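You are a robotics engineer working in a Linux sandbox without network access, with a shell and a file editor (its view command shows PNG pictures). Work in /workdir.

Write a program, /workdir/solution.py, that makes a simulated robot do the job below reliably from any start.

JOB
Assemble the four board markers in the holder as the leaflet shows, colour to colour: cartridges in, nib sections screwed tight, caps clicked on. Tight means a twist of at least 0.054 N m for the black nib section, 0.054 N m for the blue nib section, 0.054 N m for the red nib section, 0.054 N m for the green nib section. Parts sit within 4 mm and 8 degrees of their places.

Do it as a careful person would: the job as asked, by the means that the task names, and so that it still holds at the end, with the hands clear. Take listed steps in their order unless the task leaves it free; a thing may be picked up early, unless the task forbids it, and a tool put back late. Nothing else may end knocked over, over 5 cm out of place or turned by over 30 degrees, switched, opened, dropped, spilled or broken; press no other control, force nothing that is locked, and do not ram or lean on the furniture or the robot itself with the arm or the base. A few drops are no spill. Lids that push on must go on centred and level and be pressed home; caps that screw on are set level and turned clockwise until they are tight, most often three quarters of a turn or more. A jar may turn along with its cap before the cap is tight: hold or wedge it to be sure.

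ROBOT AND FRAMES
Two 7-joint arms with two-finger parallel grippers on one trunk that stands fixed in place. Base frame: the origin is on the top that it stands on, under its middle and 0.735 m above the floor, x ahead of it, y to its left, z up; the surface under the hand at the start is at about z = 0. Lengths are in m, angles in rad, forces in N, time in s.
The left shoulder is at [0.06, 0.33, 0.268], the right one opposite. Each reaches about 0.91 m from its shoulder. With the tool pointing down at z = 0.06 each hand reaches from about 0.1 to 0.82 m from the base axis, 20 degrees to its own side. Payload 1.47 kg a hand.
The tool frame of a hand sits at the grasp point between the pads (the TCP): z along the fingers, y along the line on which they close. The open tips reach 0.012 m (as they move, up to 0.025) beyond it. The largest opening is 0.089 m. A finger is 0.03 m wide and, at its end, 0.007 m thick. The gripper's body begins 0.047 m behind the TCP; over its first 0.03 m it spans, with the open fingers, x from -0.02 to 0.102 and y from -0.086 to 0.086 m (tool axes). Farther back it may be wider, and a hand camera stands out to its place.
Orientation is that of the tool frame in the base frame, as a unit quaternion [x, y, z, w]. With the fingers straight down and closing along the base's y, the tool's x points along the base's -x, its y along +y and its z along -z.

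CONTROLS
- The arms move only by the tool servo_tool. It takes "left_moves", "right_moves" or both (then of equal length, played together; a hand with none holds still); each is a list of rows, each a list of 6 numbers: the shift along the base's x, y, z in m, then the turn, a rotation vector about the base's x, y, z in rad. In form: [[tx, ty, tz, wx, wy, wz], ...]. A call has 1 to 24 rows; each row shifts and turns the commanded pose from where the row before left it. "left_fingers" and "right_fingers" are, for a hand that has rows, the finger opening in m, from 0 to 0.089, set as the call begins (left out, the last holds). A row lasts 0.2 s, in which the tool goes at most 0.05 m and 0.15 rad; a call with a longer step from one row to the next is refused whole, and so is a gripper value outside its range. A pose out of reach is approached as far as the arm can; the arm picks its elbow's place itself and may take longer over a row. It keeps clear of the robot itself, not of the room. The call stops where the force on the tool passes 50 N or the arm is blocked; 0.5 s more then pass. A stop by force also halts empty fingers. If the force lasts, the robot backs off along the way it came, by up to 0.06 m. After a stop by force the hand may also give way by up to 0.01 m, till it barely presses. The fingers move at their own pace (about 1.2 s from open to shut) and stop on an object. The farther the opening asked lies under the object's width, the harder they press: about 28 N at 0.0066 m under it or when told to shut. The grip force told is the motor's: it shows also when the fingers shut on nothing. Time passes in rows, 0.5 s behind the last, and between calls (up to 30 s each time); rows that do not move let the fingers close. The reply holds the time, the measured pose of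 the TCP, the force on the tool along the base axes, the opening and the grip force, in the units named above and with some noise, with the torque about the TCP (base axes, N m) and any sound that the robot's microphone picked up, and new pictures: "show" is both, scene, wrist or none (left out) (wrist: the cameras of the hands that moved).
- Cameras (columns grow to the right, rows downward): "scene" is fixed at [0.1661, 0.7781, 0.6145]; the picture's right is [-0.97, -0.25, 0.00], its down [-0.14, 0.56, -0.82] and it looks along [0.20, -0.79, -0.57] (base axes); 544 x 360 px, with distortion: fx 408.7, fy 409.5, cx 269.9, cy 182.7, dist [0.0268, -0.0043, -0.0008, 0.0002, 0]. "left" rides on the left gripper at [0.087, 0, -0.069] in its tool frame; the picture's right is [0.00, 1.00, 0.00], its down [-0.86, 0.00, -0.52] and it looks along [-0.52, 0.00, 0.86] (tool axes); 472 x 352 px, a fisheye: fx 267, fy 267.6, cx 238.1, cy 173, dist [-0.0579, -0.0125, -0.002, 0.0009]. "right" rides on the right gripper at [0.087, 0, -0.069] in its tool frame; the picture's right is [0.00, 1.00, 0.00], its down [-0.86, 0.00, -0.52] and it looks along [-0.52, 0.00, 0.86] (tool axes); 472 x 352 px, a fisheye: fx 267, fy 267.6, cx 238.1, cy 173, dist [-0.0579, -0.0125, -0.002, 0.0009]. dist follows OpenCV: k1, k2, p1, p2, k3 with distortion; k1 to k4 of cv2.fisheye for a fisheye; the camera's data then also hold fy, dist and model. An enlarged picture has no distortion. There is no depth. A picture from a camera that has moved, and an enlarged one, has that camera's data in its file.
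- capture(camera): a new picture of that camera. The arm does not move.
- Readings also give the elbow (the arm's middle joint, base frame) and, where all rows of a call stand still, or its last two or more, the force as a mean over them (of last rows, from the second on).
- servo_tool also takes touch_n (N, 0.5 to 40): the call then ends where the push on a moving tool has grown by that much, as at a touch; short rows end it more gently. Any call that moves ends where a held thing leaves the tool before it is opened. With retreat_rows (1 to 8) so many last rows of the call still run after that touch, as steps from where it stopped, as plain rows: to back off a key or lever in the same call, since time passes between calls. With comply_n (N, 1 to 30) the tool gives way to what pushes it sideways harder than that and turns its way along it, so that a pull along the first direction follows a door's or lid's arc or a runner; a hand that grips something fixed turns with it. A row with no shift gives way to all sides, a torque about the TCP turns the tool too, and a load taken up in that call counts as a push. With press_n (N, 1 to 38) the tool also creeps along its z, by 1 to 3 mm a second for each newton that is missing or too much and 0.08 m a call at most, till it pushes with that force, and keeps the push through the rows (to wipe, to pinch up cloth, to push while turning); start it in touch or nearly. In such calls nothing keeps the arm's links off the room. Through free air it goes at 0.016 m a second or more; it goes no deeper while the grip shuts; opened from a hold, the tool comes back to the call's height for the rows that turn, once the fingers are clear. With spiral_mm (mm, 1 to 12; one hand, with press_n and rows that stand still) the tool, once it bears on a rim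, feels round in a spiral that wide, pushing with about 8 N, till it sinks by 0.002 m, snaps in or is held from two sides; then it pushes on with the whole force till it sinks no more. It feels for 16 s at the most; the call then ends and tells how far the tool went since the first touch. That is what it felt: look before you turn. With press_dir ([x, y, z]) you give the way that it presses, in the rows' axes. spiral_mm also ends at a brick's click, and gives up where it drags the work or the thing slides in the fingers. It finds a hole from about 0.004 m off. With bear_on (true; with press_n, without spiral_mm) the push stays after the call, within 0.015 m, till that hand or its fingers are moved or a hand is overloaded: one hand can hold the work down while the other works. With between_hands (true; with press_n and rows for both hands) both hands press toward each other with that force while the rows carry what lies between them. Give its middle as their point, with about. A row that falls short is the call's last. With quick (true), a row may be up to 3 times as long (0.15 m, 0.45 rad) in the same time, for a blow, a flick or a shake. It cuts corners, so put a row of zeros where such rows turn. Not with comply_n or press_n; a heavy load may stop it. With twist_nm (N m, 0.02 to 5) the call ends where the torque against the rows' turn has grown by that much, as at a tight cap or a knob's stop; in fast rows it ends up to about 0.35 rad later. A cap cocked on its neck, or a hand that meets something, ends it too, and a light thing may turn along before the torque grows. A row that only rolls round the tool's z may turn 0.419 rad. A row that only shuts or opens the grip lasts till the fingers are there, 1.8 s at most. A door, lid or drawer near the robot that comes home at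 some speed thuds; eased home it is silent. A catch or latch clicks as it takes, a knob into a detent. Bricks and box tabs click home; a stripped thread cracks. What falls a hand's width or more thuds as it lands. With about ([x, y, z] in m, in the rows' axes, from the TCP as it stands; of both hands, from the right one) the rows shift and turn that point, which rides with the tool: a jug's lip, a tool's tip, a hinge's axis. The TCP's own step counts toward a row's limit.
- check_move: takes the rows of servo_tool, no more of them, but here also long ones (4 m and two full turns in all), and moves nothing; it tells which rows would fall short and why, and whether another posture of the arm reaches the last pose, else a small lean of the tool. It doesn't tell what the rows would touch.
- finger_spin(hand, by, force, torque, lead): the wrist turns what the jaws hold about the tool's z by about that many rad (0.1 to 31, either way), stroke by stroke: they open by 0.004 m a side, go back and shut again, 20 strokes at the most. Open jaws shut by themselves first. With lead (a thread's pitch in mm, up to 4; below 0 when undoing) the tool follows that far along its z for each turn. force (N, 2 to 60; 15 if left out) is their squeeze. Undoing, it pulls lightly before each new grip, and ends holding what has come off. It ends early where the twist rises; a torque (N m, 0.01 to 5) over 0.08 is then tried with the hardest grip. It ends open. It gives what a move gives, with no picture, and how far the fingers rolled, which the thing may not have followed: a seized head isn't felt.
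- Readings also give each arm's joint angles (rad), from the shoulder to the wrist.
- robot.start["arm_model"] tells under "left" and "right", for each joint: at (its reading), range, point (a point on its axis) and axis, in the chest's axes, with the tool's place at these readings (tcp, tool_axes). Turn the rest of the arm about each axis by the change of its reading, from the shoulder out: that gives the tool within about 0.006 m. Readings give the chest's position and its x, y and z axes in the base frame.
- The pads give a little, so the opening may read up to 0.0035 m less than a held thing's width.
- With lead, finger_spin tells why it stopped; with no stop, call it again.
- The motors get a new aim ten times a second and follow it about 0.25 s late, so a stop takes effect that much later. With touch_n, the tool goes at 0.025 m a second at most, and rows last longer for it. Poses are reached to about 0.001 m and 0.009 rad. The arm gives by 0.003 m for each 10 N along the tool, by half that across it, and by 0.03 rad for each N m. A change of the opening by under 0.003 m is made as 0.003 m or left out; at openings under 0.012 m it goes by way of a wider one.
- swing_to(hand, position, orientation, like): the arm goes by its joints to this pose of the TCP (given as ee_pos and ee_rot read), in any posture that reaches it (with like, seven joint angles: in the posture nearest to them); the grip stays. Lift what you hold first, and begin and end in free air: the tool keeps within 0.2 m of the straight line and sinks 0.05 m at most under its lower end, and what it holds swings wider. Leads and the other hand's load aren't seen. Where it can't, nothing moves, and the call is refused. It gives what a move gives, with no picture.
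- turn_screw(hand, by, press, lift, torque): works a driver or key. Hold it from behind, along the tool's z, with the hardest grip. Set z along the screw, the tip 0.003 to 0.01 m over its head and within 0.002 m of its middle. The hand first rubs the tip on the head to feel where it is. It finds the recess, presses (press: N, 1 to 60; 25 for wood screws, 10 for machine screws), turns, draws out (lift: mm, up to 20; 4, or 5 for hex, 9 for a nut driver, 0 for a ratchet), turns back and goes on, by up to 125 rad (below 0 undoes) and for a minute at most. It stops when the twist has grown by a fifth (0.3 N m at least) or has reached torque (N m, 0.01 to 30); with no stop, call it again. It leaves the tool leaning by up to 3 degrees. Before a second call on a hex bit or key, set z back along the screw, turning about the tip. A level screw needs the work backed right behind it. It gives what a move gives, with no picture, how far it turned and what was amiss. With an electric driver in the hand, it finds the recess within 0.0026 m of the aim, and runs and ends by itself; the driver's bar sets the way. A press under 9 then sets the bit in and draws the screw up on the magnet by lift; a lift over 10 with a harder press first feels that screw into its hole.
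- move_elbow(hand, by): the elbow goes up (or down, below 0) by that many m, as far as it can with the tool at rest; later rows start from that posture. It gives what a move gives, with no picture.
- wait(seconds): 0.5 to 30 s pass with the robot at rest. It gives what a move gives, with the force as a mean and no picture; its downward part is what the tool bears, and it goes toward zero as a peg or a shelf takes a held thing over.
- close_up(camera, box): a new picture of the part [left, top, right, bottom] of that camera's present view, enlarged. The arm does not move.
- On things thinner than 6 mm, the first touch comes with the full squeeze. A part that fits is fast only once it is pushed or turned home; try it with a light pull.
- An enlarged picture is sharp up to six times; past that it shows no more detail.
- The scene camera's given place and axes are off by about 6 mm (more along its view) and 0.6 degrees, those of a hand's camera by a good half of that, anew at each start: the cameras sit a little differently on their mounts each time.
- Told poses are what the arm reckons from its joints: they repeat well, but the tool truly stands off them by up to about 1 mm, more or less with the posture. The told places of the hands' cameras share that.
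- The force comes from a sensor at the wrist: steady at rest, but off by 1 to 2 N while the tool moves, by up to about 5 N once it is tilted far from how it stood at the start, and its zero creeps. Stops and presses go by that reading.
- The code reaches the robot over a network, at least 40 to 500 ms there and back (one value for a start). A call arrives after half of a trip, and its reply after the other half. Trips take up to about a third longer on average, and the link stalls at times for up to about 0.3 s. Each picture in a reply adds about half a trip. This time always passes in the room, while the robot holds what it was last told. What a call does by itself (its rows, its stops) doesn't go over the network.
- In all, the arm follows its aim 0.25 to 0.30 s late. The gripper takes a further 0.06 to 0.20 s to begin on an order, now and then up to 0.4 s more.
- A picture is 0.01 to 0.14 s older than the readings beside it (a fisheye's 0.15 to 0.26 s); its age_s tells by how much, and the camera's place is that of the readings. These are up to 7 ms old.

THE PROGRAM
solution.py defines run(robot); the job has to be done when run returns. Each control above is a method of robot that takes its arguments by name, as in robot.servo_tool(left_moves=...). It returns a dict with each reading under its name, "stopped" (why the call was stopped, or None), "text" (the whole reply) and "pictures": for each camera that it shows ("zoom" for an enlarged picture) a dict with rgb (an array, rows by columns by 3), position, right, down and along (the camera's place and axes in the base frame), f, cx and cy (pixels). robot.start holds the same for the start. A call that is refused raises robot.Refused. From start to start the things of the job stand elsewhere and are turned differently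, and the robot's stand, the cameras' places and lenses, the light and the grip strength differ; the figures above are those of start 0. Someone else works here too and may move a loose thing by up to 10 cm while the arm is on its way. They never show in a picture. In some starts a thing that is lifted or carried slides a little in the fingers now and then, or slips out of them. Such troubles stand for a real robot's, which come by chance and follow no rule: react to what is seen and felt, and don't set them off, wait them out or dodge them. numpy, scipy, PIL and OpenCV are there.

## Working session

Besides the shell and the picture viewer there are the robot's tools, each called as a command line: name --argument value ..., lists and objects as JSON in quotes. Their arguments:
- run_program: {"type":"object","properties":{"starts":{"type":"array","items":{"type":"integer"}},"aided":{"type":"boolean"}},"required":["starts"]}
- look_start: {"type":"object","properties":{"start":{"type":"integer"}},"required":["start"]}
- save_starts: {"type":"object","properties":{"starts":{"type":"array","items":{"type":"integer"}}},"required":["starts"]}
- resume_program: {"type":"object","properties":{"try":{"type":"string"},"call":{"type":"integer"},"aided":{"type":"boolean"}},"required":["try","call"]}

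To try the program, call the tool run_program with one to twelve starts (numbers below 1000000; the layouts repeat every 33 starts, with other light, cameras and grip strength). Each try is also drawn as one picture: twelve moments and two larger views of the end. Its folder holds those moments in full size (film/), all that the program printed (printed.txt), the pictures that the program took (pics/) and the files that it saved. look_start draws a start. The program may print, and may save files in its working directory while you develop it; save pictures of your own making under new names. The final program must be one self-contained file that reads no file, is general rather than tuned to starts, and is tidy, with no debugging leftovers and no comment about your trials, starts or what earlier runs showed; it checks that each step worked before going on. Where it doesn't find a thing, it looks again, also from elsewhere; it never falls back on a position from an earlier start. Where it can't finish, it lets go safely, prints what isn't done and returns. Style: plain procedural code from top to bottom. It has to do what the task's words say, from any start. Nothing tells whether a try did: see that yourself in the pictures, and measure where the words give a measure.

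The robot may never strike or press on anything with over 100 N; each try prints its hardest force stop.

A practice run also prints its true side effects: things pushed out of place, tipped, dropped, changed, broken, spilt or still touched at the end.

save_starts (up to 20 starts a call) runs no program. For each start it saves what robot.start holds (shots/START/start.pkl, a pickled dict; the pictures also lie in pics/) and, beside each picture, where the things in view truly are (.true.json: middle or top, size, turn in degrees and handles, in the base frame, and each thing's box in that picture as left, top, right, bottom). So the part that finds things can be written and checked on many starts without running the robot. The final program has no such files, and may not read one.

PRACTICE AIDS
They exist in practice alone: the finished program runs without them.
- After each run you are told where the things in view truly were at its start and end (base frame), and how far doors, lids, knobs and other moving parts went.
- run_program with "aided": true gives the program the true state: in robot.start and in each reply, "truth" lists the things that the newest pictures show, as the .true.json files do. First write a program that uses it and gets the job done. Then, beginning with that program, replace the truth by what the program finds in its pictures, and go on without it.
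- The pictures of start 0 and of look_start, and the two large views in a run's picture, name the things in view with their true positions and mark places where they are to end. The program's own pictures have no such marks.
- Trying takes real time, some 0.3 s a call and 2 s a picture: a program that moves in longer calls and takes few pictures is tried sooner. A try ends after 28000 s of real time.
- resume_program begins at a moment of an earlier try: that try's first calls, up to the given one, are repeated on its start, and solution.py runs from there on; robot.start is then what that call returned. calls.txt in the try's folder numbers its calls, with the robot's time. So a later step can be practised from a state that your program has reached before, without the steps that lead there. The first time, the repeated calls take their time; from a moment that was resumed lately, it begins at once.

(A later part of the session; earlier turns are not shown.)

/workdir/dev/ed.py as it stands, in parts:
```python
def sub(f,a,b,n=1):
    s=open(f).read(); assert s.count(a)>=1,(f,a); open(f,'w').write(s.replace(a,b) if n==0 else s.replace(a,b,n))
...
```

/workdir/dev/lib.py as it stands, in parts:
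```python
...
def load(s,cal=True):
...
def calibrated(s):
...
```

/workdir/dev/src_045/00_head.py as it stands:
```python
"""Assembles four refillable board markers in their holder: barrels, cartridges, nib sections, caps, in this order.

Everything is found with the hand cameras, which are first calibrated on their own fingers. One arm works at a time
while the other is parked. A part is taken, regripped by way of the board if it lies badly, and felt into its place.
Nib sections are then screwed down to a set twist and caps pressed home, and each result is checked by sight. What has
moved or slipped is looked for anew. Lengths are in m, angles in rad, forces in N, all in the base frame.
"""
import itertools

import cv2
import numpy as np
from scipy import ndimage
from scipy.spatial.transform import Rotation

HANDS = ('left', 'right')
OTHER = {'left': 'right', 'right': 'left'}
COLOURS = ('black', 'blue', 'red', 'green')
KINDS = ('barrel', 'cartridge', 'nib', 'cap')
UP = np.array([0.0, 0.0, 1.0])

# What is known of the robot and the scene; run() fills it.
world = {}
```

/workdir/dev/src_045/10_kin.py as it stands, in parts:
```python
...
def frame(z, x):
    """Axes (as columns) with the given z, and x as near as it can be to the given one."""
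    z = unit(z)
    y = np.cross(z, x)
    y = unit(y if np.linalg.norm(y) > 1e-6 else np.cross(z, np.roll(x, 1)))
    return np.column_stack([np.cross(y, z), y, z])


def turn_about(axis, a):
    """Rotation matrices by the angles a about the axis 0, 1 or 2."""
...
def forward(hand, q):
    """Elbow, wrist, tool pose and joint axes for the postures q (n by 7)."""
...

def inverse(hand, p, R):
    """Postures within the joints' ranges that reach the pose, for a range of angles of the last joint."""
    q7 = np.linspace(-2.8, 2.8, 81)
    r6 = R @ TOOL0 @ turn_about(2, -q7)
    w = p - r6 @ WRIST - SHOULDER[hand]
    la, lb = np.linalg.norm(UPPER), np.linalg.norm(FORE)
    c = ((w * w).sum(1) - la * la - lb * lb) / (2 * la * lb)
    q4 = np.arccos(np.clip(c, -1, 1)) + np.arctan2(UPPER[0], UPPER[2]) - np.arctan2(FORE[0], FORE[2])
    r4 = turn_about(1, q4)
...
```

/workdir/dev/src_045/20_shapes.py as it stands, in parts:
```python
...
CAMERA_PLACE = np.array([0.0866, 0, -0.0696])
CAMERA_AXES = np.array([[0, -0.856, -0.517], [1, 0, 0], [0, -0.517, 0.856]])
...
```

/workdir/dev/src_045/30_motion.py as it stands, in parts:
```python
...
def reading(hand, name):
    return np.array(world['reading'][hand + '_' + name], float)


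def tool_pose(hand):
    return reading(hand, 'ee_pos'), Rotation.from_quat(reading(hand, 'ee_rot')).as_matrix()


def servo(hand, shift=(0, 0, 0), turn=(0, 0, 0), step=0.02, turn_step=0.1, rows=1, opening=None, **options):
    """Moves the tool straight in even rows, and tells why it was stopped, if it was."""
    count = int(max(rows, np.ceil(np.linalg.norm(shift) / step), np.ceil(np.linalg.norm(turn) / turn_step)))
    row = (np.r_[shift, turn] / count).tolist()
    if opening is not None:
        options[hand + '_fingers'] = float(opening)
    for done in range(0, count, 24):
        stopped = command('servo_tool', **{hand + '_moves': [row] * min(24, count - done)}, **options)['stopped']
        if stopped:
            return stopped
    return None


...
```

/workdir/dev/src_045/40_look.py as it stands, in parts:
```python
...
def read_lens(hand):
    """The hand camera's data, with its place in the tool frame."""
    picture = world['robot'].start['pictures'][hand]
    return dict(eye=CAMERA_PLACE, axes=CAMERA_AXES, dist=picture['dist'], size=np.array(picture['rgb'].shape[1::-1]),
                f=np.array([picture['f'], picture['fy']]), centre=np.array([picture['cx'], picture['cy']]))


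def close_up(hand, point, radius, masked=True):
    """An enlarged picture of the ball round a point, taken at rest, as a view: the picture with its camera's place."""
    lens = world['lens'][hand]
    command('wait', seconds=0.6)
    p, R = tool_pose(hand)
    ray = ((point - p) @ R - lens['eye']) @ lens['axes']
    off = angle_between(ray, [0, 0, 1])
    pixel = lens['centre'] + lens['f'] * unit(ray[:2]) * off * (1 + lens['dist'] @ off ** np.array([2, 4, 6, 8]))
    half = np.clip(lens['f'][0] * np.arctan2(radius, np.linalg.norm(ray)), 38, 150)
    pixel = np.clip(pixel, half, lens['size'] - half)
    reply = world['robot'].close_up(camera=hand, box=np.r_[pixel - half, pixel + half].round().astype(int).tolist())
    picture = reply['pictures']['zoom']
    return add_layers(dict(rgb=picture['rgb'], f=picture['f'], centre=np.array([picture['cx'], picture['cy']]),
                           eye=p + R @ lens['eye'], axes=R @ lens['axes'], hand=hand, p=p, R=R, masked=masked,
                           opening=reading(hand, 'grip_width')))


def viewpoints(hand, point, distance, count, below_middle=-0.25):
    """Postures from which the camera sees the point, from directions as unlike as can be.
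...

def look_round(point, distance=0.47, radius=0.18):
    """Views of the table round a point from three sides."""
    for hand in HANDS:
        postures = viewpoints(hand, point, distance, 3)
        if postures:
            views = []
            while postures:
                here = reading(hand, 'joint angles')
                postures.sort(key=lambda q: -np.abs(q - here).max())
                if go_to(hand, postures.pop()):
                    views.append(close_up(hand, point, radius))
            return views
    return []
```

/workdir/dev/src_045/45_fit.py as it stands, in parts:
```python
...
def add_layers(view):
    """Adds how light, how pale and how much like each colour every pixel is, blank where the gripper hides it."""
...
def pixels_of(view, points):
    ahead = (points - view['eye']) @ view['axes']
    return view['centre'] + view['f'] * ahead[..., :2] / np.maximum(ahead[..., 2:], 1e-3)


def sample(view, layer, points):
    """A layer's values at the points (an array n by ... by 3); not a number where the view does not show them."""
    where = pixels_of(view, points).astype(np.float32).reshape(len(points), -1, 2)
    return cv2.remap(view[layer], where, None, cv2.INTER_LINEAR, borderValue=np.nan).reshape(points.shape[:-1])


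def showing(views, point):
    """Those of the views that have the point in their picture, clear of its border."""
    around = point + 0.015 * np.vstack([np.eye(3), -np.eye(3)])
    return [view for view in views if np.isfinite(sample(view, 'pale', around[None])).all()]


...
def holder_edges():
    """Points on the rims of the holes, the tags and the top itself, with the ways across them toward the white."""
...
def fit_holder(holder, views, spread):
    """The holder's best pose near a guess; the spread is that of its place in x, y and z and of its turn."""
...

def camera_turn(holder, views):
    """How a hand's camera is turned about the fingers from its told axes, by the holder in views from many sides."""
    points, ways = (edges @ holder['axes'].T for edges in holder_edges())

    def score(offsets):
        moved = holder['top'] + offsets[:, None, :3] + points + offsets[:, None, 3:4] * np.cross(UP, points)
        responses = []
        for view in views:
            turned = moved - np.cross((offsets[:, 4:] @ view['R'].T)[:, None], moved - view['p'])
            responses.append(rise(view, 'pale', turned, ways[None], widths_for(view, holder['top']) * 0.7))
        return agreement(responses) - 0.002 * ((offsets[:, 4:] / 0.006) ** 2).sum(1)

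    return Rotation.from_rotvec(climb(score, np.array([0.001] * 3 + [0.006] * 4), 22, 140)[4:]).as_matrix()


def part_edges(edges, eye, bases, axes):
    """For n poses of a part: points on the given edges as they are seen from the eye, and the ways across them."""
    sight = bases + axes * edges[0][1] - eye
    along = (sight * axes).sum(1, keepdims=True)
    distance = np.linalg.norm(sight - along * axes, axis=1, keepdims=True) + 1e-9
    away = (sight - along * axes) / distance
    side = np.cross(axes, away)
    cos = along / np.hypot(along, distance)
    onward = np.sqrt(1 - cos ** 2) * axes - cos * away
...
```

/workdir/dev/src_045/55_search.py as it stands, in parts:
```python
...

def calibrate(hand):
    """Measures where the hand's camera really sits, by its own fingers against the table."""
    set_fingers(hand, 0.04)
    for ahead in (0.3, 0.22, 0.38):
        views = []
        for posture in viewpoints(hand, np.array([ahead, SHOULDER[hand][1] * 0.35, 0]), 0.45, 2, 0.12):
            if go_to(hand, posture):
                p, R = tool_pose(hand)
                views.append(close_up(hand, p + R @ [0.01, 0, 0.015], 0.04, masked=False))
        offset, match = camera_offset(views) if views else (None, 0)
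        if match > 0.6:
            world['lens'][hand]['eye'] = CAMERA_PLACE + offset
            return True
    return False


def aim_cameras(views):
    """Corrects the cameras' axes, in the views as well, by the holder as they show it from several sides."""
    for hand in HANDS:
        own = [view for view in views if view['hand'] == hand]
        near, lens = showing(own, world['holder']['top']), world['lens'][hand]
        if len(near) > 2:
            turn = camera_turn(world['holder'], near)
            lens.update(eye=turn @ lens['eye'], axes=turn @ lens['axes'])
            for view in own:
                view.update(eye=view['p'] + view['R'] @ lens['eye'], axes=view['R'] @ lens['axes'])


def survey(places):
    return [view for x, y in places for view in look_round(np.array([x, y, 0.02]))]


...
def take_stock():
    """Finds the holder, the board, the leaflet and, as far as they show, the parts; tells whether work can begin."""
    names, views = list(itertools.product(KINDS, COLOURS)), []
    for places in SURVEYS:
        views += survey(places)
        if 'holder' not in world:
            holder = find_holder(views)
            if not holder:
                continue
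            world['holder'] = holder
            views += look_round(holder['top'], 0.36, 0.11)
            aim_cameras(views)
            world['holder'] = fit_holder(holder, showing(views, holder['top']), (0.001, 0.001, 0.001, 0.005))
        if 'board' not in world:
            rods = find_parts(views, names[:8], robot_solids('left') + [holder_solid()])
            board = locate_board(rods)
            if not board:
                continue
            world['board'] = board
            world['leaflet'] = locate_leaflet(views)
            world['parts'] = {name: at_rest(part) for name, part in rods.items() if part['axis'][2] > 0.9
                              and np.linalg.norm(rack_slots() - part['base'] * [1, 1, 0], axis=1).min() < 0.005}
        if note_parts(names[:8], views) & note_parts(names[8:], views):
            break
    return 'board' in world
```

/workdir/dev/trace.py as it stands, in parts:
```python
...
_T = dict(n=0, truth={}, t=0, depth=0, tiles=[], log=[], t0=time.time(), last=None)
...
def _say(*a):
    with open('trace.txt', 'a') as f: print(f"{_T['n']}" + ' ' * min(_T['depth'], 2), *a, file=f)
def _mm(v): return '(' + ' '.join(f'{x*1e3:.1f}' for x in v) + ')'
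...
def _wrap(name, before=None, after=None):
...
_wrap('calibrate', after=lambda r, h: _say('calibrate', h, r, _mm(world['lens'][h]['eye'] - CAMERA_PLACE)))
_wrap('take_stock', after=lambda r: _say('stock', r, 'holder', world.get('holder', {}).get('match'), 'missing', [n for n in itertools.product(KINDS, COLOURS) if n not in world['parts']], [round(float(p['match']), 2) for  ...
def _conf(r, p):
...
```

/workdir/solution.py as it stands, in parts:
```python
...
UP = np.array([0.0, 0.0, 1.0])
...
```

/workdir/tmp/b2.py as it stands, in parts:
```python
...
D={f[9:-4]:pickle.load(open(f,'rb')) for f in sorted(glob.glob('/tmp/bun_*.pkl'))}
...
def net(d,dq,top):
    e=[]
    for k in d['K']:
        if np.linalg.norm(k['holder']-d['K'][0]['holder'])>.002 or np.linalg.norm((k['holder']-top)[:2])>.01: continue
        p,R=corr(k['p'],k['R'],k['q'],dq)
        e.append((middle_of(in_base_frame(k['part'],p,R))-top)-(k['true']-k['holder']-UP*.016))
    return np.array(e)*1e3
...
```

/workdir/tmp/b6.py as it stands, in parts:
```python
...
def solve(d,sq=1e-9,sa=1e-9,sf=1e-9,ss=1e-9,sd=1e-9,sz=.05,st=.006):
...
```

```bash
cd /workdir && export OMP_NUM_THREADS=1 OPENBLAS_NUM_THREADS=1 && cat > tmp/b7.py <<'E'
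__name__='x'
exec(open('/workdir/tmp/b2.py').read())
for run in ('040_start28','041_start43','044_start66','043_start1005','046_start109','042_start76','044_start88','044_start90','044_start91','042_start36'):
    d=D[run]
    calls=[int(l.split()[0]) for l in open(f'/workdir/runs/{run}/calls.txt') if 'close_up' in l]; pics=sorted(glob.glob(f'/workdir/runs/{run}/pics/*_zoom.json'),key=lambda f:int(os.path.basename(f).split('_')[0]))
    A,b,dr=[],[],[]
    for n,tag,part,views,truth in pickle.load(open(f'/workdir/runs/{run}/kept.pkl','rb')):
        k=views[-1]; i=np.searchsorted(calls,n,'right')-1
        if i>=len(pics) or k['hand']!='left' or tag=='holder': continue
        j=json.load(open(pics[i])); R=Rotation.from_matrix(np.array([j['right'],j['down'],j['along']]).T@CAMERA_AXES.T).as_matrix(); p=np.array(j['position'])-R@CAMERA_PLACE
        if np.linalg.norm(p-k['p'])<.005: A.append(np.c_[np.eye(3),R]); b.append(p-k['p']); dr.append(Rotation.from_matrix(k['R'].T@R).as_rotvec())
    A,b=np.vstack(A),np.concatenate(b)*1e3; x=np.linalg.lstsq(A,b,rcond=None)[0]
    j=json.load(open(f'/workdir/runs/{run}/pics/000_left.json'))
    print(run,len(dr),'base',x[:3].round(1),'tool',x[3:].round(1),'res',(A@x-b).std().round(2),'dr',(np.mean(dr,0)*1e3).round(1),(np.std(dr,0)*1e3).round(1),j['f'],j['cx'],j['cy'],j['dist'])
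E
time python3 tmp/b7.py
```

```text
040_start28 63 base [ 0.6 -0.2  0.8] tool [0.  0.1 0.2] res 0.19 dr [-1.2  0.1  0.1] [1.2 2.  1.3] 267.0 238.1 173.0 [-0.0579, -0.0125, -0.002, 0.0009]
041_start43 62 base [-0.6  0.6  1.3] tool [-0.6 -0.1  1.6] res 0.15 dr [-0.  -0.1  0.9] [0.8 0.7 0.6] 267.0 238.1 173.0 [-0.0579, -0.0125, -0.002, 0.0009]
044_start66 60 base [0.  0.6 0.9] tool [-1.1 -0.   2.2] res 0.15 dr [-0.6  0.1  0.1] [1.1 1.1 0.9] 267.0 238.1 173.0 [-0.0579, -0.0125, -0.002, 0.0009]
043_start1005 64 base [0.6 0.2 0.8] tool [0.1 0.1 0.3] res 0.15 dr [-1.  -0.1 -1.2] [1.3 1.1 0.8] 267.0 238.1 173.0 [-0.0579, -0.0125, -0.002, 0.0009]
046_start109 96 base [0.1 0.8 1. ] tool [0.1 0.  0.3] res 0.17 dr [ 0.1  0.1 -0.1] [1.1 1.3 0.9] 267.0 238.1 173.0 [-0.0579, -0.0125, -0.002, 0.0009]
042_start76 68 base [0.  0.8 1.2] tool [-0.3  0.1  0.9] res 0.16 dr [-0.1 -0.4 -0.5] [1.1 0.8 0.8] 267.0 238.1 173.0 [-0.0579, -0.0125, -0.002, 0.0009]
044_start88 66 base [-0.6  0.2  0.9] tool [0.1 0.  0.2] res 0.18 dr [ 0.2 -0.2 -0.7] [1.2 1.4 0.9] 267.0 238.1 173.0 [-0.0579, -0.0125, -0.002, 0.0009]
044_start90 63 base [ 0.7 -0.1  1.1] tool [0.1 0.1 0.4] res 0.16 dr [-0.3 -0.2 -0.6] [1.1 0.8 0.8] 267.0 238.1 173.0 [-0.0579, -0.0125, -0.002, 0.0009]
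044_start91 65 base [-0.6  0.5  1. ] tool [ 0.1 -0.   0.2] res 0.16 dr [ 0.6 -0.8  0. ] [1.1 1.2 1. ] 267.0 238.1 173.0 [-0.0579, -0.0125, -0.002, 0.0009]
042_start36 67 base [ 0.6 -0.3  0.8] tool [ 0.1 -0.   0.3] res 0.17 dr [ 0.2  0.2 -0. ] [0.9 1.5 0.8] 267.0 238.1 173.0 [-0.0579, -0.0125, -0.002, 0.0009]
real	0m1.098s
user	0m0.465s
sys	0m0.356s
```

```bash
cd /workdir && export OMP_NUM_THREADS=1 OPENBLAS_NUM_THREADS=1 && cat > tmp/b7.py <<'E'
__name__='x'
exec(open('/workdir/tmp/b2.py').read())
for run,d in D.items():
    calls=[int(l.split()[0]) for l in open(f'/workdir/runs/{run}/calls.txt') if 'close_up' in l]; pics=sorted(glob.glob(f'/workdir/runs/{run}/pics/*_zoom.json'),key=lambda f:int(os.path.basename(f).split('_')[0]))
    A,b,dr=[],[],[]
    for n,tag,part,views,truth in pickle.load(open(f'/workdir/runs/{run}/kept.pkl','rb')):
        k=views[-1]; i=np.searchsorted(calls,n,'right')-1
        if i>=len(pics) or k['hand']!='left' or tag=='holder': continue
        j=json.load(open(pics[i])); R=Rotation.from_matrix(np.array([j['right'],j['down'],j['along']]).T@CAMERA_AXES.T).as_matrix(); p=np.array(j['position'])-R@CAMERA_PLACE
        if np.linalg.norm(p-k['p'])<.005: A.append(np.c_[np.eye(3),R]); b.append(p-k['p'])
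    A,b=np.vstack(A),np.concatenate(b); x=np.linalg.lstsq(A,b,rcond=.02)[0]
    if 'fixed2' not in d:
        for o in d['obs']: o['p']=o['p']+d['fixed']-x[:3]-o['R']@x[3:]
        d['fixed2']=x; pickle.dump(d,open(f'/tmp/bun_{run}.pkl','wb'))
E
python3 tmp/b7.py; sed -i "s/^cfg=.*/cfg={'old':None,'noq':dict(),'q1':dict(sq=.001),'q2':dict(sq=.002),'q4':dict(sq=.004),'q2s':dict(sq=.002,ss=.01),'q2z':dict(sq=.002,sz=.0005),'q2f':dict(sq=.002,sf=.005),'q2a':dict(sq=.002,sa=.001)}/" tmp/b6.py; python3 tmp/b6.py; cat > tmp/b8.py <<'E'
s=open('/workdir/tmp/b6.py').read(); exec(s[:s.index('cfg=')])
for run in ('046_start109','043_start1010'):
    d=D[run]; (eye,axes,dq,top,A,k),rms,y=solve(d,sq=.003); print(dq*1e3)
    for k,a,b in zip(d['K'],net(d,np.zeros(7),d['old']['top']),net(d,dq,top)): print(k['n'],k['part']['kind'][:3],k['q'],a.round(1),b.round(1))
E
python3 tmp/b8.py
```

```text
old    xy 0.49 p90 1.05 within 0.67 z -0.09 sd 0.79 rms 0.00 k,s,d [0. 0. 0.] [0. 0. 0.]
       [-0.9 -0.1  0. ] 0 [0. 0. 0.] [ 0.1 -0.3 -0.1] 0 [0. 0. 0.] [-0.6 -1.6 -5.5] 0 [0. 0. 0.]
noq    xy 0.64 p90 1.12 within 0.67 z -0.03 sd 0.72 rms 0.69 k,s,d [0. 0. 0.] [0. 0. 0.]
       [-0.9 -0.1 -0.1] 0.84 [-0.  0.  0.] [-0.4 -0.2 -0.2] 0.7 [0. 0. 0.] [-0.7 -1.9 -5.3] 3.25 [0. 0. 0.]
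q1     xy 0.58 p90 0.97 within 0.67 z 0.00 sd 0.38 rms 0.46 k,s,d [-0.  0.  0.] [0. 0. 0.]
       [-0.9 -0.1  0.2] 0.72 [0. 0. 0.] [-0.4 -0.1 -0.2] 0.65 [0. 0. 0.] [ 1.   0.3 -0.2] 0.64 [0. 0. 0.]
q2     xy 0.57 p90 1.04 within 0.67 z -0.01 sd 0.39 rms 0.44 k,s,d [-0.  0.  0.] [0. 0. 0.]
       [-0.8 -0.1  0.2] 0.7 [0. 0. 0.] [-0.5 -0.1 -0.2] 0.65 [0. 0. 0.] [ 0.8  0.6 -0.3] 0.56 [0. 0. 0.]
q4     xy 0.57 p90 1.03 within 0.68 z -0.01 sd 0.40 rms 0.43 k,s,d [-0.  0.  0.] [0. 0. 0.]
       [-0.8 -0.1  0.3] 0.7 [0. 0. 0.] [-0.5 -0.  -0.2] 0.65 [0. 0. 0.] [ 0.8  0.8 -0.3] 0.55 [0. 0. 0.]
q2s    xy 0.60 p90 1.01 within 0.68 z -0.11 sd 0.54 rms 0.42 k,s,d [-0.  -0.5  0. ] [0.  1.7 0. ]
       [-0.8 -0.1  0.2] 0.7 [ 0. -0.  0.] [-0.4 -0.4 -1.2] 0.51 [ 0. -5.  0.] [ 0.8  0.7 -0.1] 0.56 [-0.  0.  0.]
q2z    xy 0.58 p90 1.01 within 0.67 z -0.01 sd 0.38 rms 0.44 k,s,d [-0.  0.  0.] [0. 0. 0.]
       [-0.8 -0.1  0.2] 0.7 [0. 0. 0.] [-0.5 -0.1 -0.2] 0.65 [0. 0. 0.] [ 0.8  0.6 -0.2] 0.56 [0. 0. 0.]
q2f    xy 0.57 p90 0.99 within 0.68 z -0.26 sd 0.37 rms 0.37 k,s,d [-2.  0.  0.] [1.9 0.  0. ]
       [-0.8 -0.1 -0.4] 0.43 [-5.  0.  0.] [-0.4 -0.1 -0.6] 0.43 [-5.  0.  0.] [ 0.9  0.8 -0.6] 0.47 [-3.  0.  0.]
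q2a    xy 0.57 p90 1.03 within 0.68 z -0.15 sd 0.36 rms 0.38 k,s,d [0. 0. 0.] [0. 0. 0.]
       [-0.9 -0.2 -0.2] 0.53 [0. 0. 0.] [-0.4 -0.2 -0.5] 0.37 [0. 0. 0.] [ 0.8  0.7 -0.4] 0.5 [0. 0. 0.]
[ 0.     -0.3859 -8.3463  1.9923  4.996  -4.2884  0.    ]
425 bar [ 0.51 -0.32  0.01  2.57  0.    1.15 -0.  ] [-3.2 -0.1 -6. ] [-2.8  1.3 -0.8]
455 bar [ 0.63 -0.45  0.02  2.71  0.01  0.88 -1.19] [-0.6 -0.5 -5.8] [ 0.   1.  -0.4]
475 bar [ 0.63 -0.44  0.01  2.71  0.01  0.87 -1.2 ] [-0.7 -0.7 -5.8] [-0.1  0.9 -0.4]
507 bar [ 0.73 -0.3   0.01  2.58  0.    0.86 -1.62] [-0.1 -1.1 -5.5] [ 1.   0.8 -0.2]
525 bar [ 0.68 -0.29  0.07  2.58  0.03  0.85  0.19] [-2.3 -1.8 -5.7] [-1.1  0.2 -0.4]
577 bar [ 0.81 -0.16  0.01  2.45  0.    0.85 -1.54] [-0.8 -2.  -5.6] [ 0.8  0.3 -0.3]
597 bar [ 0.72 -0.16  0.1   2.45  0.02  0.85 -1.56] [-0.3 -2.2 -5.5] [ 1.3  0.1 -0.1]
641 car [ 0.56 -0.7  -0.04  2.61 -0.02  1.23 -1.82] [-0.2 -0.  -5.4] [ 0.   0.8 -0.3]
667 car [ 0.67 -0.56 -0.02  2.52 -0.01  1.18 -1.96] [-0.4 -1.  -5.4] [ 0.2  0.2 -0.2]
712 car [ 0.76 -0.42 -0.02  2.42 -0.01  1.14 -1.61] [-1.2 -2.  -2.3] [-0.2 -0.4  3. ]
730 car [ 0.76 -0.41 -0.02  2.41 -0.01  1.14 -1.61] [-0.9 -1.6 -2.4] [ 0.  -0.   2.9]
803 car [ 0.84 -0.26 -0.02  2.29 -0.    1.12  0.56] [-1.9 -2.3 -4.8] [-0.4 -0.4  0.4]
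881 nib [-0.07  0.23 -0.19  2.4   0.79  1.7   0.34] [-1.   0.1 -6.6] [ 0.8  2.6 -1.9]
1041 nib [0.   0.26 0.15 2.15 0.55 1.64 0.45] [-0.9 -0.6 -5.3] [ 0.9  1.5 -0.4]
1440 nib [ 0.42  0.3  -0.18  2.08  0.68  1.66  0.46] [-0.5 -2.4 -6. ] [ 1.8 -0.1 -1.1]
1460 nib [0.13 0.29 0.12 2.09 0.62 1.63 0.53] [-1.  -2.  -5.5] [ 1.1  0.2 -0.6]
1627 nib [0.12 0.29 0.13 2.09 0.62 1.62 0.52] [ 1.7 -1.  -4.7] [3.9 1.2 0.2]
2026 nib [ 1.34  0.11  0.05  2.37 -0.99  1.36 -0.63] [ 0.3 -3.  -3.3] [1.3 0.7 0.9]
2047 nib [ 1.12  0.12  0.27  2.36 -1.01  1.37 -0.62] [ 0.2 -2.9 -3.1] [1.2 0.9 1. ]
2198 cap [-0.38  0.32  0.1   2.37  0.81  1.87  0.35] [ 1.6  3.1 -9.9] [ 3.3  5.4 -5.5]
2265 cap [-0.13  0.24 -0.    2.23  0.65  1.85  0.4 ] [-2.2 -3.4 -3. ] [-0.5 -1.3  1.7]
2359 cap [-0.    0.11  0.31  2.12  0.37  1.61  0.46] [ 3.1 -2.  -4.2] [ 4.6 -0.1  0.9]
2770 cap [ 0.34  0.37 -0.    1.88  0.52  1.81  0.46] [ 6.3  0.4 -5.6] [ 8.2  2.3 -0.8]
[ 0.      3.1255 -1.1271 -2.4297 -5.6499  3.2041  0.    ]
221 bar [ 0.56 -0.25 -0.03  2.57 -0.01  0.83 -0.77] [-0.   1.3  1.6] [-0.8  0.  -1.2]
251 bar [ 0.64 -0.14  0.01  2.49  0.    0.8  -0.15] [-1.1  3.8 -4.3] [-1.8  2.4 -7.1]
361 bar [ 0.33 -0.15  0.61  2.44  0.12  0.83  1.38] [0.2 1.4 1.5] [-0.5 -0.4 -1.1]
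397 bar [ 0.52 -0.06  0.22  2.37  0.02  0.83  1.52] [0.2 1.8 2.1] [-0.4  0.3 -0.8]
426 bar [ 0.72 -0.02  0.13  2.33  0.    0.83  0.06] [0.1 2.2 2.1] [-0.3  0.7 -0.9]
```

```bash
cd /workdir && for d in runs/04[0-46]_start*; do s=${d##*start}; r=$(grep -c "take right\|DRAG right" $d/trace.txt); t=$(grep " top " $d/trace.txt | grep -c right); [ $r -gt 0 -o $t -gt 0 ] && echo -n "$s(L$((s%33))):$r/$t  "; done; echo; ls -d runs/04[0-46]_start* | wc -l; grep -n "world\['lens'\]" src/*.py dev/trace.py dev/stress.py | cut -c1-150
```

```text
13(L13):4/0  14(L14):1/0  16(L16):3/0  23(L23):1/0  28(L28):1/0  30(L30):0/2  16(L16):3/0  32(L32):1/0  4(L4):1/0  59(L26):1/0  68(L2):0/6  9(L9):0/4  35(L2):2/2  40(L7):2/0  46(L13):7/0  47(L14):2/0  49(L16):3/0  56(L23):1/0  1000(L10):1/0  1001(L11):0/5  1002(L12):1/2  1003(L13):5/2  1005(L15):1/5  1006(L16):4/2  1007(L17):0/5  1008(L18):0/5  1011(L21):2/0  66(L0):2/0  70(L4):1/0  72(L6):2/0  90(L24):1/0  92(L26):1/0  94(L28):1/0  109(L10):0/6  
61
src/40_look.py:11:    lens = world['lens'][hand]
src/40_look.py:31:    lens = world['lens'][hand]
src/55_search.py:19:            world['lens'][hand]['eye'] = CAMERA_PLACE + offset
src/55_search.py:28:        near, lens = showing(own, world['holder']['top']), world['lens'][hand]
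src/70_handle.py:88:    lens = world['lens'][views[0]['hand']]
src/90_job.py:52:    world['lens'] = {hand: read_lens(hand) for hand in HANDS}
dev/trace.py:59:_wrap('calibrate', after=lambda r, h: _say('calibrate', h, r, _mm(world['lens'][h]['eye'] - CAMERA_PLACE)))
dev/trace.py:77:    _say('in hand', f"{fit['match']:.2f}/{part_match(l, [dict(w, **{k: world['lens'][w['hand']][k] for k in ('eye', 'axes')}) for w in
```

```bash
cd /workdir && export OMP_NUM_THREADS=1 OPENBLAS_NUM_THREADS=1 && cat dev/ed.py && python3 - <<'E'
exec(open('dev/ed.py').read())
sub('src/00_head.py','''Everything is found with the hand cameras, which are first calibrated on their own fingers. One arm works at a time
while the other is parked. A part is taken, regripped by way of the board if it lies badly, and felt into its place.
Nib sections are then screwed down to a set twist and caps pressed home, and each result is checked by sight. What has
moved or slipped is looked for anew. Lengths are in m, angles in rad, forces in N, all in the base frame.
''','''Everything is found with the hand cameras; they and the arms are first calibrated on the fingers and the holder. One arm
works at a time while the other is parked. A part is taken, regripped by way of the board if it lies badly, and felt
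into its place. Nib sections are then screwed down to a set twist and caps pressed home, and each result is checked by
sight. What has moved or slipped is looked for anew. Lengths are in m, angles in rad, forces in N, in the base frame.
''')
sub('src/00_head.py','from scipy import ndimage\n','from scipy import ndimage, optimize\n')
sub('src/10_kin.py','''def inverse(hand, p, R):''','''def pose_error(hand, q, zeros):
    """The shift and the rotation from the tool's told pose to its true one, if the joints' zeros are off by so much."""
    f = forward(hand, np.array([q, q + zeros]))
    return f['p'][1] - f['p'][0], f['R'][1] @ f['R'][0].T


def inverse(hand, p, R):''')
sub('src/30_motion.py','''def tool_pose(hand):
    return reading(hand, 'ee_pos'), Rotation.from_quat(reading(hand, 'ee_rot')).as_matrix()
''','''def tool_pose(hand):
    """Where the tool truly is, as far as the arm is calibrated."""
    shift, skew = pose_error(hand, reading(hand, 'joint angles'), world['zeros'][hand])
    return reading(hand, 'ee_pos') + shift, skew @ Rotation.from_quat(reading(hand, 'ee_rot')).as_matrix()
''')
sub('src/30_motion.py','''    row = (np.r_[shift, turn] / count).tolist()
''','''    skew = pose_error(hand, reading(hand, 'joint angles'), world['zeros'][hand])[1]
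    row = (np.r_[shift, skew.T @ turn] / count).tolist()
''')
sub('src/40_look.py','''def close_up(hand, point, radius, masked=True):''','''def camera_pose(view, lens, zeros):
    """The true poses of the tool and of its camera in a view, for a calibration of the camera and of the arm."""
    shift, skew = pose_error(view['hand'], view['posture'], zeros)
    p, R = view['told_p'] + shift, skew @ view['told_R']
    return dict(p=p, R=R, eye=p + R @ lens['eye'], axes=R @ lens['axes'])


def close_up(hand, point, radius, masked=True):''')
sub('src/40_look.py','''    return add_layers(dict(rgb=picture['rgb'], f=picture['f'], centre=np.array([picture['cx'], picture['cy']]),
                           eye=p + R @ lens['eye'], axes=R @ lens['axes'], hand=hand, p=p, R=R, masked=masked,
                           opening=reading(hand, 'grip_width')))
''','''    axes = np.column_stack([picture['right'], picture['down'], picture['along']])
    view = dict(rgb=picture['rgb'], f=picture['f'], centre=np.array([picture['cx'], picture['cy']]), masked=masked,
                hand=hand, posture=reading(hand, 'joint angles'), opening=reading(hand, 'grip_width'),
                told_p=reading(hand, 'ee_pos'), told_R=axes @ np.linalg.inv(CAMERA_AXES))
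    return add_layers(dict(view, **camera_pose(view, lens, world['zeros'][hand])))
''')
sub('src/40_look.py','''def look_round(point, distance=0.47, radius=0.18):
    """Views of the table round a point from three sides."""
    for hand in HANDS:
        postures = viewpoints(hand, point, distance, 3)''','''def look_round(point, distance=0.47, radius=0.18, count=3, hands=HANDS):
    """Views of the table round a point from several sides, by the first of the hands that can get there."""
    for hand in hands:
        postures = viewpoints(hand, point, distance, count)''')
s=open('src/45_fit.py').read()
a,b=s.index('def camera_turn('),s.index('def part_edges(')
s=s[:a]+'''def holder_sightings(holder, views):
    """For each view that shows the holder well: that view, points of the holder, and their pixels in it."""
    points, sightings = holder_edges()[0][::3], []
    for view in showing(views, holder['top']):
        fit = fit_holder(holder, [view], (0.005, 0.005, 0.005, 0.02))
        fit = fit_holder(fit, [view], (0.001, 0.001, 0.003, 0.005))
        places = fit['top'] + points @ fit['axes'].T
        shown = np.isfinite(sample(view, 'pale', places[None])[0])
        if fit['match'] > 0.65:
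            sightings.append((view, points[shown], pixels_of(view, places[shown])))
    return sightings


def fit_arms(holder, views):
    """The holder's pose, the cameras' data and the joints' zeros that make the views of the holder agree.

    A camera is turned about its fingers, so that it goes on seeing them in their place.
    """
    sightings = holder_sightings(holder, views)
    spread = np.array([0.05, 0.05, 0.05, 0.1] + ([0.006] * 3 + [0.002] * 7) * len(HANDS))

    def calibration(values):
        offsets, lenses, zeros = values * spread, {}, {}
        for hand, own in zip(HANDS, offsets[4:].reshape(len(HANDS), -1)):
            lens, turn = world['lens'][hand], Rotation.from_rotvec(own[:3]).as_matrix()
            lenses[hand], zeros[hand] = dict(lens, eye=turn @ lens['eye'], axes=turn @ lens['axes']), own[3:]
        moved = dict(holder, top=holder['top'] + offsets[:3], axes=turn_about(2, offsets[3]) @ holder['axes'])
        return moved, lenses, zeros

    def misfit(values):
        moved, lenses, zeros = calibration(values)
        errors = [values]
        for view, points, pixels in sightings:
            view = dict(view, **camera_pose(view, lenses[view['hand']], zeros[view['hand']]))
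            off = pixels_of(view, moved['top'] + points @ moved['axes'].T) - pixels
            errors.append(off.ravel() / view['f'] / 0.002)
        return np.concatenate(errors)

    return calibration(optimize.least_squares(misfit, np.zeros(len(spread)), loss='soft_l1').x)


'''+s[b:]
open('src/45_fit.py','w').write(s)
s=open('src/55_search.py').read()
a,b=s.index('def aim_cameras('),s.index('def survey(')
s=s[:a]+'''def calibrate_arms(views):
    """Corrects both arms and their cameras' axes by the holder as they see it. Adds to the views and corrects them."""
    for hand in HANDS:
        views += look_round(world['holder']['top'], 0.36, 0.11, 5, [hand])
    holder, world['lens'], world['zeros'] = fit_arms(world['holder'], views)
    for view in views:
        view.update(camera_pose(view, world['lens'][view['hand']], world['zeros'][view['hand']]))
    world['holder'] = fit_holder(holder, showing(views, holder['top']), (0.001, 0.001, 0.001, 0.005))


'''+s[b:]
open('src/55_search.py','w').write(s)
sub('src/55_search.py','''            views += look_round(holder['top'], 0.36, 0.11)
            aim_cameras(views)
            world['holder'] = fit_holder(holder, showing(views, holder['top']), (0.001, 0.001, 0.001, 0.005))
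''','''            calibrate_arms(views)
''')
sub('src/90_job.py','''    world['lens'] = {hand: read_lens(hand) for hand in HANDS}
''','''    world.update(lens={hand: read_lens(hand) for hand in HANDS}, zeros=dict.fromkeys(HANDS, np.zeros(7)))
''')
E
sed -i 's/def calibrate(hand)/def calibrate_camera(hand)/; s/calibrate(\x27right\x27) and calibrate(\x27left\x27)/calibrate_camera(\x27right\x27) and calibrate_camera(\x27left\x27)/' src/55_search.py src/90_job.py
sed -i "s/_wrap('calibrate', /_wrap('calibrate_camera', /" dev/trace.py; grep -n "calibrate" src/*.py dev/*.py dev/*.sh | cut -c1-140; awk 'length>120{print FILENAME": "FNR}' src/*.py; sed -n 110,140p dev/trace.py
```

```text
def sub(f,a,b,n=1):
    s=open(f).read(); assert s.count(a)>=1,(f,a); open(f,'w').write(s.replace(a,b) if n==0 else s.replace(a,b,n))
def between(f,a,b,new):
    s=open(f).read(); i=s.index(a); j=s.index(b,i) if b else len(s); open(f,'w').write(s[:i]+new+s[j:])
src/00_head.py:3:Everything is found with the hand cameras; they and the arms are first calibrated on the fingers and the holder. One arm
src/30_motion.py:14:    """Where the tool truly is, as far as the arm is calibrated."""
src/55_search.py:8:def calibrate_camera(hand):
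src/55_search.py:24:def calibrate_arms(views):
src/55_search.py:126:            calibrate_arms(views)
src/90_job.py:28:    if calibrate_camera('right') and calibrate_camera('left') and take_stock():
dev/drops.py:6:    if not (calibrate('right') and calibrate('left') and take_stock()): return
dev/final_045.py:3:Everything is found with the hand cameras, which are first calibrated on their own fingers. One arm works at a time
dev/final_045.py:1053:def calibrate(hand):
dev/final_045.py:1904:    if calibrate('right') and calibrate('left') and take_stock():
dev/lib.py:36:def calibrated(s):
dev/lib.py:66:    lens=pickle.loads(S[min(S)])['lens'] if S else {h:dict(axes=CAMERA_AXES,eye=CAMERA_PLACE+np.array(re.search(f'calibrate {h
dev/trace.py:59:_wrap('calibrate_camera', after=lambda r, h: _say('calibrate', h, r, _mm(world['lens'][h]['eye'] - CAMERA_PLACE)))
def run(robot):
    try:
        if RESUME:
            _T['n'] = RESUME[0]; world['barred'] = {h: [] for h in HANDS}; world['leeway'] = 0; world.update(pickle.loads(zlib.decompress(base64.b64decode(RESUME[1]))), robot=_Proxy(robot), reading=robot.start)
            resumed()
        else: _run(_Proxy(robot))
    except Exception: _say(traceback.format_exc()); print('CRASH')
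    _dump()
def resumed():
    for n in itertools.product(KINDS, COLOURS):
        done = world['parts'][n].get('sunk')
        if (done is None or n[0] in ('nib', 'cap') and not done) and not fit_in(n): break
```

```bash
cd /workdir && export OMP_NUM_THREADS=1 OPENBLAS_NUM_THREADS=1 && sed -i 's/np.linalg.inv(CAMERA_AXES)/CAMERA_AXES.T/' src/40_look.py && python3 - <<'E'
exec(open('dev/ed.py').read())
sub('dev/trace.py',"_wrap('take_stock', ",'''_wrap('holder_sightings', after=lambda r, h, v: _T.update(sight=r))
def _arms(r, views):
    H = world['holder']; t = _T['truth'].get('marker holder')
    for h in HANDS:
        e = [((pixels_of(v, H['top'] + P @ H['axes'].T) - u) / v['f']).ravel() for v, P, u in _T['sight'] if v['hand'] == h]
        _say('arm', h, len(e), 'views rms', e and round(float(np.concatenate(e).std()) * 1e3, 2), 'turn', _mm(Rotation.from_matrix(world['lens'][h]['axes'] @ CAMERA_AXES.T).as_rotvec()), 'zeros', _mm(world['zeros'][h]))
    _say('holder', round(H['match'], 2), t and _mm(H['top'] - t['centre'] - UP * .016))
    pickle.dump([({k: x for k, x in v.items() if np.size(x) < 99}, P, u) for v, P, u in _T['sight']], open('sight.pkl', 'wb'))
_wrap('calibrate_arms', after=_arms)
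_wrap('take_stock', ''')
E
cat dev/build.sh; cat > dev/stop_early.py <<'E'
def fit_in(name): return False
E
dev/build.sh dev/trace.py dev/stop_early.py && python3 -m pyflakes solution.py 2>/dev/null | head
```

```text
#!/bin/bash
# dev/build.sh [extra files]: src/*.py (+ extras, appended) -> solution.py
cd /workdir; python3 - "$@" <<'P'
import sys,glob
parts=[open(f).read().strip('\n') for f in sorted(glob.glob('src/*.py'))+sys.argv[1:]]
open('solution.py','w').write('\n\n\n'.join(parts)+'\n')
P
python3 -c "import ast;ast.parse(open('/workdir/solution.py').read())"
```

run_program --starts '[109,30,1010]' --aided true

```text
start 109: the program ran to its end; ended at 364 s after 228 calls; force stops 0; side effects: none; picture: runs/048_start109/film.png
truly, at the start (base frame, m): marker holder middle [0.311, 0.115, 0.024], turned -80.0 degrees; black barrel middle [0.437, 0.215, 0.055], turned -90.0 degrees; black ink cartridge middle [0.437, 0.015, 0.06], turned -90.0 degrees; blue barrel middle [0.437, 0.315, 0.055], turned -90.0 degrees; blue ink cartridge middle [0.437, -0.085, 0.06], turned -90.0 degrees; red barrel middle [0.437, 0.165, 0.055], turned -90.0 degrees; red ink cartridge middle [0.437, 0.065, 0.06], turned -90.0 degrees; green barrel middle [0.437, 0.265, 0.055], turned -90.0 degrees; green ink cartridge middle [0.437, -0.035, 0.06], turned -90.0 degrees; black nib section middle [0.398, 0.171, 0.017], turned -83.0 degrees; black marker cap middle [0.206, -0.002, 0.019], turned -179.0 degrees; blue nib section middle [0.36, 0.366, 0.017], turned 64.0 degrees; blue marker cap middle [0.192, 0.259, 0.019], turned -106.0 degrees; red nib section middle [0.384, 0.278, 0.017], turned 165.0 degrees; red marker cap middle [0.154, 0.208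, 0.019], turned -134.0 degrees; green nib section middle [0.063, 0.218, 0.009], turned 61.0 degrees
truly, at the end (base frame, m): marker holder middle [0.311, 0.115, 0.024], turned -80.0 degrees; black barrel middle [0.437, 0.215, 0.055], turned -90.0 degrees; black ink cartridge middle [0.437, 0.015, 0.06], turned -90.0 degrees; blue barrel middle [0.437, 0.315, 0.055], turned -90.0 degrees; blue ink cartridge middle [0.437, -0.085, 0.06], turned -90.0 degrees; red barrel middle [0.437, 0.165, 0.055], turned -90.0 degrees; red ink cartridge middle [0.437, 0.065, 0.06], turned -90.0 degrees; green barrel middle [0.437, 0.265, 0.055], turned -90.0 degrees; green ink cartridge middle [0.437, -0.035, 0.06], turned -90.0 degrees; black nib section middle [0.398, 0.171, 0.017], turned -83.0 degrees; black marker cap middle [0.206, -0.002, 0.019], turned -179.0 degrees; blue nib section middle [0.36, 0.366, 0.017], turned 64.0 degrees; blue marker cap middle [0.192, 0.259, 0.019], turned -106.0 degrees; red nib section middle [0.384, 0.278, 0.017], turned 165.0 degrees; red marker cap middle [0.154, 0.208, 0.019], turned -134.0 degrees; green nib section middle [0.063, 0.218, 0.009], turned 61.0 degrees
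Not done: black barrel, blue barrel, red barrel, green barrel, black cartridge, blue cartridge, red cartridge, green cartridge, black nib, blue nib, red nib, green nib, black cap, blue cap, red cap, green cap

start 30: the program ran to its end; ended at 305 s after 224 calls; force stops 0; side effects: none; picture: runs/048_start30/film.png
truly, at the start (base frame, m): marker holder middle [0.263, 0.399, 0.024], turned 72.0 degrees; black barrel middle [0.487, 0.515, 0.055], turned -90.0 degrees; black ink cartridge middle [0.487, 0.315, 0.06], turned -90.0 degrees; blue barrel middle [0.487, 0.615, 0.055], turned -90.0 degrees; blue ink cartridge middle [0.487, 0.215, 0.06], turned -90.0 degrees; red barrel middle [0.487, 0.465, 0.055], turned -90.0 degrees; red ink cartridge middle [0.487, 0.365, 0.06], turned -90.0 degrees; green barrel middle [0.487, 0.565, 0.055], turned -90.0 degrees; green ink cartridge middle [0.487, 0.265, 0.06], turned -90.0 degrees; black nib section middle [0.158, 0.473, 0.009], turned -87.0 degrees; black marker cap middle [0.365, 0.367, 0.019], turned 131.0 degrees; blue nib section middle [0.299, 0.581, 0.017], turned 56.0 degrees; blue marker cap middle [0.218, 0.604, 0.019], turned 158.0 degrees; red nib section middle [0.145, 0.635, 0.009], turned -130.0 degrees; red marker cap middle [0.435, 0.303, 0.019], turned -123.0 degrees; green nib section middle [0.413, 0.518, 0.017], turned 63.0 degrees
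truly, at the end (base frame, m): marker holder middle [0.263, 0.399, 0.024], turned 72.0 degrees; black barrel middle [0.487, 0.515, 0.055], turned -90.0 degrees; black ink cartridge middle [0.487, 0.315, 0.06], turned -90.0 degrees; blue barrel middle [0.487, 0.615, 0.055], turned -90.0 degrees; blue ink cartridge middle [0.487, 0.215, 0.06], turned -90.0 degrees; red barrel middle [0.487, 0.465, 0.055], turned -90.0 degrees; red ink cartridge middle [0.487, 0.365, 0.06], turned -90.0 degrees; green barrel middle [0.487, 0.565, 0.055], turned -90.0 degrees; green ink cartridge middle [0.487, 0.265, 0.06], turned -90.0 degrees; black nib section middle [0.158, 0.473, 0.009], turned -87.0 degrees; black marker cap middle [0.365, 0.367, 0.019], turned 131.0 degrees; blue nib section middle [0.299, 0.581, 0.017], turned 56.0 degrees; blue marker cap middle [0.218, 0.604, 0.019], turned 158.0 degrees; red nib section middle [0.145, 0.635, 0.009], turned -130.0 degrees; red marker cap middle [0.435, 0.303, 0.019], turned -123.0 degrees; green nib section middle [0.413, 0.518, 0.017], turned 63.0 degrees
Not done: black barrel, blue barrel, red barrel, green barrel, black cartridge, blue cartridge, red cartridge, green cartridge, black nib, blue nib, red nib, green nib, black cap, blue cap, red cap, green cap

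start 1010: the program ran to its end; ended at 329 s after 237 calls; force stops 0; side effects: none; picture: runs/048_start1010/film.png
truly, at the start (base frame, m): marker holder middle [0.367, 0.075, 0.024], turned -90.0 degrees; black barrel middle [0.487, 0.215, 0.055], turned -90.0 degrees; black ink cartridge middle [0.487, 0.015, 0.06], turned -90.0 degrees; blue barrel middle [0.487, 0.315, 0.055], turned -90.0 degrees; blue ink cartridge middle [0.487, -0.085, 0.06], turned -90.0 degrees; red barrel middle [0.487, 0.165, 0.055], turned -90.0 degrees; red ink cartridge middle [0.487, 0.065, 0.06], turned -90.0 degrees; green barrel middle [0.487, 0.265, 0.055], turned -90.0 degrees; green ink cartridge middle [0.487, -0.035, 0.06], turned -90.0 degrees; black nib section middle [0.438, 0.147, 0.017], turned -53.0 degrees; black marker cap middle [0.36, -0.112, 0.019], turned 120.0 degrees; blue nib section middle [0.29, -0.046, 0.017], turned -133.0 degrees; blue marker cap middle [0.206, -0.07, 0.019], turned 158.0 degrees; red nib section middle [0.231, 0.145, 0.017], turned 162.0 degrees; red marker cap middle [0.174, 0.265, 0.011], turned -117.0 degrees; green nib section middle [0.409, 0.237, 0.017], turned -145.0 degrees
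truly, at the end (base frame, m): marker holder middle [0.367, 0.075, 0.024], turned -90.0 degrees; black barrel middle [0.487, 0.215, 0.055], turned -90.0 degrees; black ink cartridge middle [0.487, 0.015, 0.06], turned -90.0 degrees; blue barrel middle [0.487, 0.315, 0.055], turned -90.0 degrees; blue ink cartridge middle [0.487, -0.085, 0.06], turned -90.0 degrees; red barrel middle [0.487, 0.165, 0.055], turned -90.0 degrees; red ink cartridge middle [0.487, 0.065, 0.06], turned -90.0 degrees; green barrel middle [0.487, 0.265, 0.055], turned -90.0 degrees; green ink cartridge middle [0.487, -0.035, 0.06], turned -90.0 degrees; black nib section middle [0.438, 0.147, 0.017], turned -53.0 degrees; black marker cap middle [0.36, -0.112, 0.019], turned 120.0 degrees; blue nib section middle [0.29, -0.046, 0.017], turned -133.0 degrees; blue marker cap middle [0.206, -0.07, 0.019], turned 158.0 degrees; red nib section middle [0.231, 0.145, 0.017], turned 162.0 degrees; red marker cap middle [0.174, 0.265, 0.011], turned -117.0 degrees; green nib section middle [0.409, 0.237, 0.017], turned -145.0 degrees
Not done: black barrel, blue barrel, red barrel, green barrel, black cartridge, blue cartridge, red cartridge, green cartridge, black nib, blue nib, red nib, green nib, black cap, blue cap, red cap, green cap
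```

```bash
cd /workdir && for s in 109 30 1010; do cut -c1-170 runs/048_start$s/trace.txt; done
```

```text
13 calibrate right True (0.2 -1.9 -1.1)
24 calibrate left True (3.8 -0.2 -4.8)
129  arm left 12 views rms 0.58 turn (1.9 -1.2 -11.3) zeros (4.9 -0.2 -8.3 1.1 4.9 -3.4 0.6)
129  arm right 5 views rms 0.23 turn (3.8 -2.8 2.5) zeros (-0.1 0.7 0.4 -0.7 -0.6 0.3 0.3)
129  holder 0.92 (0.9 0.9 0.2)
145  confirm blue cap True 0.94->0.96 (192.3 259.2 18.4) up-0.0 err(0.3 0.2 -0.6) tilt90
157  confirm red cap True 0.94->0.96 (154.5 208.4 19.2) up0.0 err(0.5 0.4 0.2) tilt90
167  confirm red nib True 0.92->0.96 (384.5 279.6 17.0) up-0.1 err(0.5 1.6 -0.0) tilt98
178  confirm black cap True 0.85->0.87 (207.4 -1.9 18.4) up-0.0 err(1.4 0.1 -0.6) tilt90
181   TRAVEL FAILED
186  confirm green cap True 0.83->0.89 (128.1 -99.7 11.7) up-0.1 
200  confirm blue nib True 0.77->0.96 (359.9 367.0 17.6) up-0.2 err(-0.1 1.0 0.6) tilt98
213  confirm green nib True 0.64->0.79 (63.1 218.2 9.0) up-0.1 err(0.1 0.2 -0.0) tilt98
224  confirm black nib True 0.58->0.69 (398.5 172.8 17.0) up-0.1 err(0.5 1.8 -0.0) tilt98
224 stock True holder 0.9224528514506717 missing [] [0.63, 0.62, 0.59, 0.56, 0.56, 0.53, 0.49, 0.47, 0.96, 0.96, 0.96, 0.87, 0.89, 0.96, 0.79, 0.69]
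224 LAY_DOWN
227 LAY_DOWN
228 real 203 sim 363.4
14 calibrate right True (-2.0 -1.6 1.7)
26 calibrate left True (0.4 -0.2 -3.8)
131  arm left 11 views rms 0.56 turn (0.2 -0.2 -4.9) zeros (-1.5 0.1 0.8 -0.7 0.6 -0.3 0.4)
131  arm right 5 views rms 0.31 turn (-3.7 -6.4 -0.4) zeros (0.2 -1.2 -0.0 -0.1 0.1 -1.0 -0.0)
131  holder 0.88 (0.2 0.0 -0.5)
145  confirm blue cap True 0.95->0.96 (218.1 604.1 18.4) up-0.0 err(0.1 0.1 -0.6) tilt90
156  confirm red cap True 0.94->0.96 (435.1 303.5 18.4) up-0.0 err(0.1 0.5 -0.6) tilt90
165  confirm blue nib True 0.93->0.96 (299.2 581.5 17.0) up-0.1 err(0.2 0.5 -0.0) tilt98
174  confirm green cap True 0.92->0.94 (380.9 196.3 18.4) up-0.0 
187  confirm red nib True 0.91->0.96 (145.0 634.6 9.0) up-0.1 err(-0.0 -0.4 -0.0) tilt98
198  confirm black nib True 0.86->0.90 (158.1 473.3 9.0) up-0.1 err(0.1 0.3 -0.0) tilt98
207  confirm green nib True 0.86->0.92 (413.0 517.8 17.0) up-0.1 err(-0.0 -0.2 -0.0) tilt98
220  confirm black cap True 0.73->0.84 (365.0 366.9 18.4) up-0.0 err(-0.0 -0.1 -0.6) tilt90
220 stock True holder 0.8764544136065845 missing [] [0.67, 0.64, 0.64, 0.59, 0.58, 0.56, 0.55, 0.52, 0.96, 0.96, 0.96, 0.94, 0.96, 0.9, 0.92, 0.84]
220 LAY_DOWN
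223 LAY_DOWN
224 real 186 sim 304.6
16 calibrate right True (-2.2 -0.3 5.2)
28 calibrate left True (-1.3 0.6 -4.3)
136  arm left 11 views rms 0.49 turn (-10.2 -7.3 3.1) zeros (4.6 2.2 -0.7 -2.4 -5.3 3.4 -0.3)
136  arm right 5 views rms 0.28 turn (-3.9 0.1 -3.4) zeros (-0.5 0.5 0.2 0.4 0.2 -0.5 -0.3)
136  holder 0.93 (0.4 -0.4 0.0)
153  confirm red cap True 0.94->0.93 (174.0 264.3 12.0) up-0.0 err(0.0 -0.7 1.0) tilt90
166  confirm blue cap True 0.93->0.94 (206.2 -70.9 18.4) up-0.0 err(0.2 -0.9 -0.6) tilt90
178  confirm red nib True 0.92->0.96 (230.9 144.5 17.0) up-0.1 err(-0.1 -0.5 -0.0) tilt98
188  confirm blue nib True 0.90->0.95 (290.4 -46.6 17.0) up-0.1 err(0.4 -0.6 -0.0) tilt98
199  confirm green nib True 0.85->0.93 (409.0 236.5 17.0) up-0.1 err(0.0 -0.5 -0.0) tilt98
210  confirm green cap True 0.83->0.87 (167.0 136.5 10.4) up-0.0 
222  confirm black cap True 0.81->0.79 (360.1 -111.8 18.4) up-0.0 err(0.1 0.2 -0.6) tilt90
233  confirm black nib True 0.72->0.84 (437.6 147.2 17.0) up-0.1 err(-0.4 0.2 -0.0) tilt98
233 stock True holder 0.9278215075821227 missing [] [0.65, 0.6, 0.56, 0.56, 0.54, 0.51, 0.5, 0.49, 0.93, 0.94, 0.96, 0.95, 0.93, 0.87, 0.79, 0.84]
233 LAY_DOWN
236 LAY_DOWN
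237 real 195 sim 328.9
```

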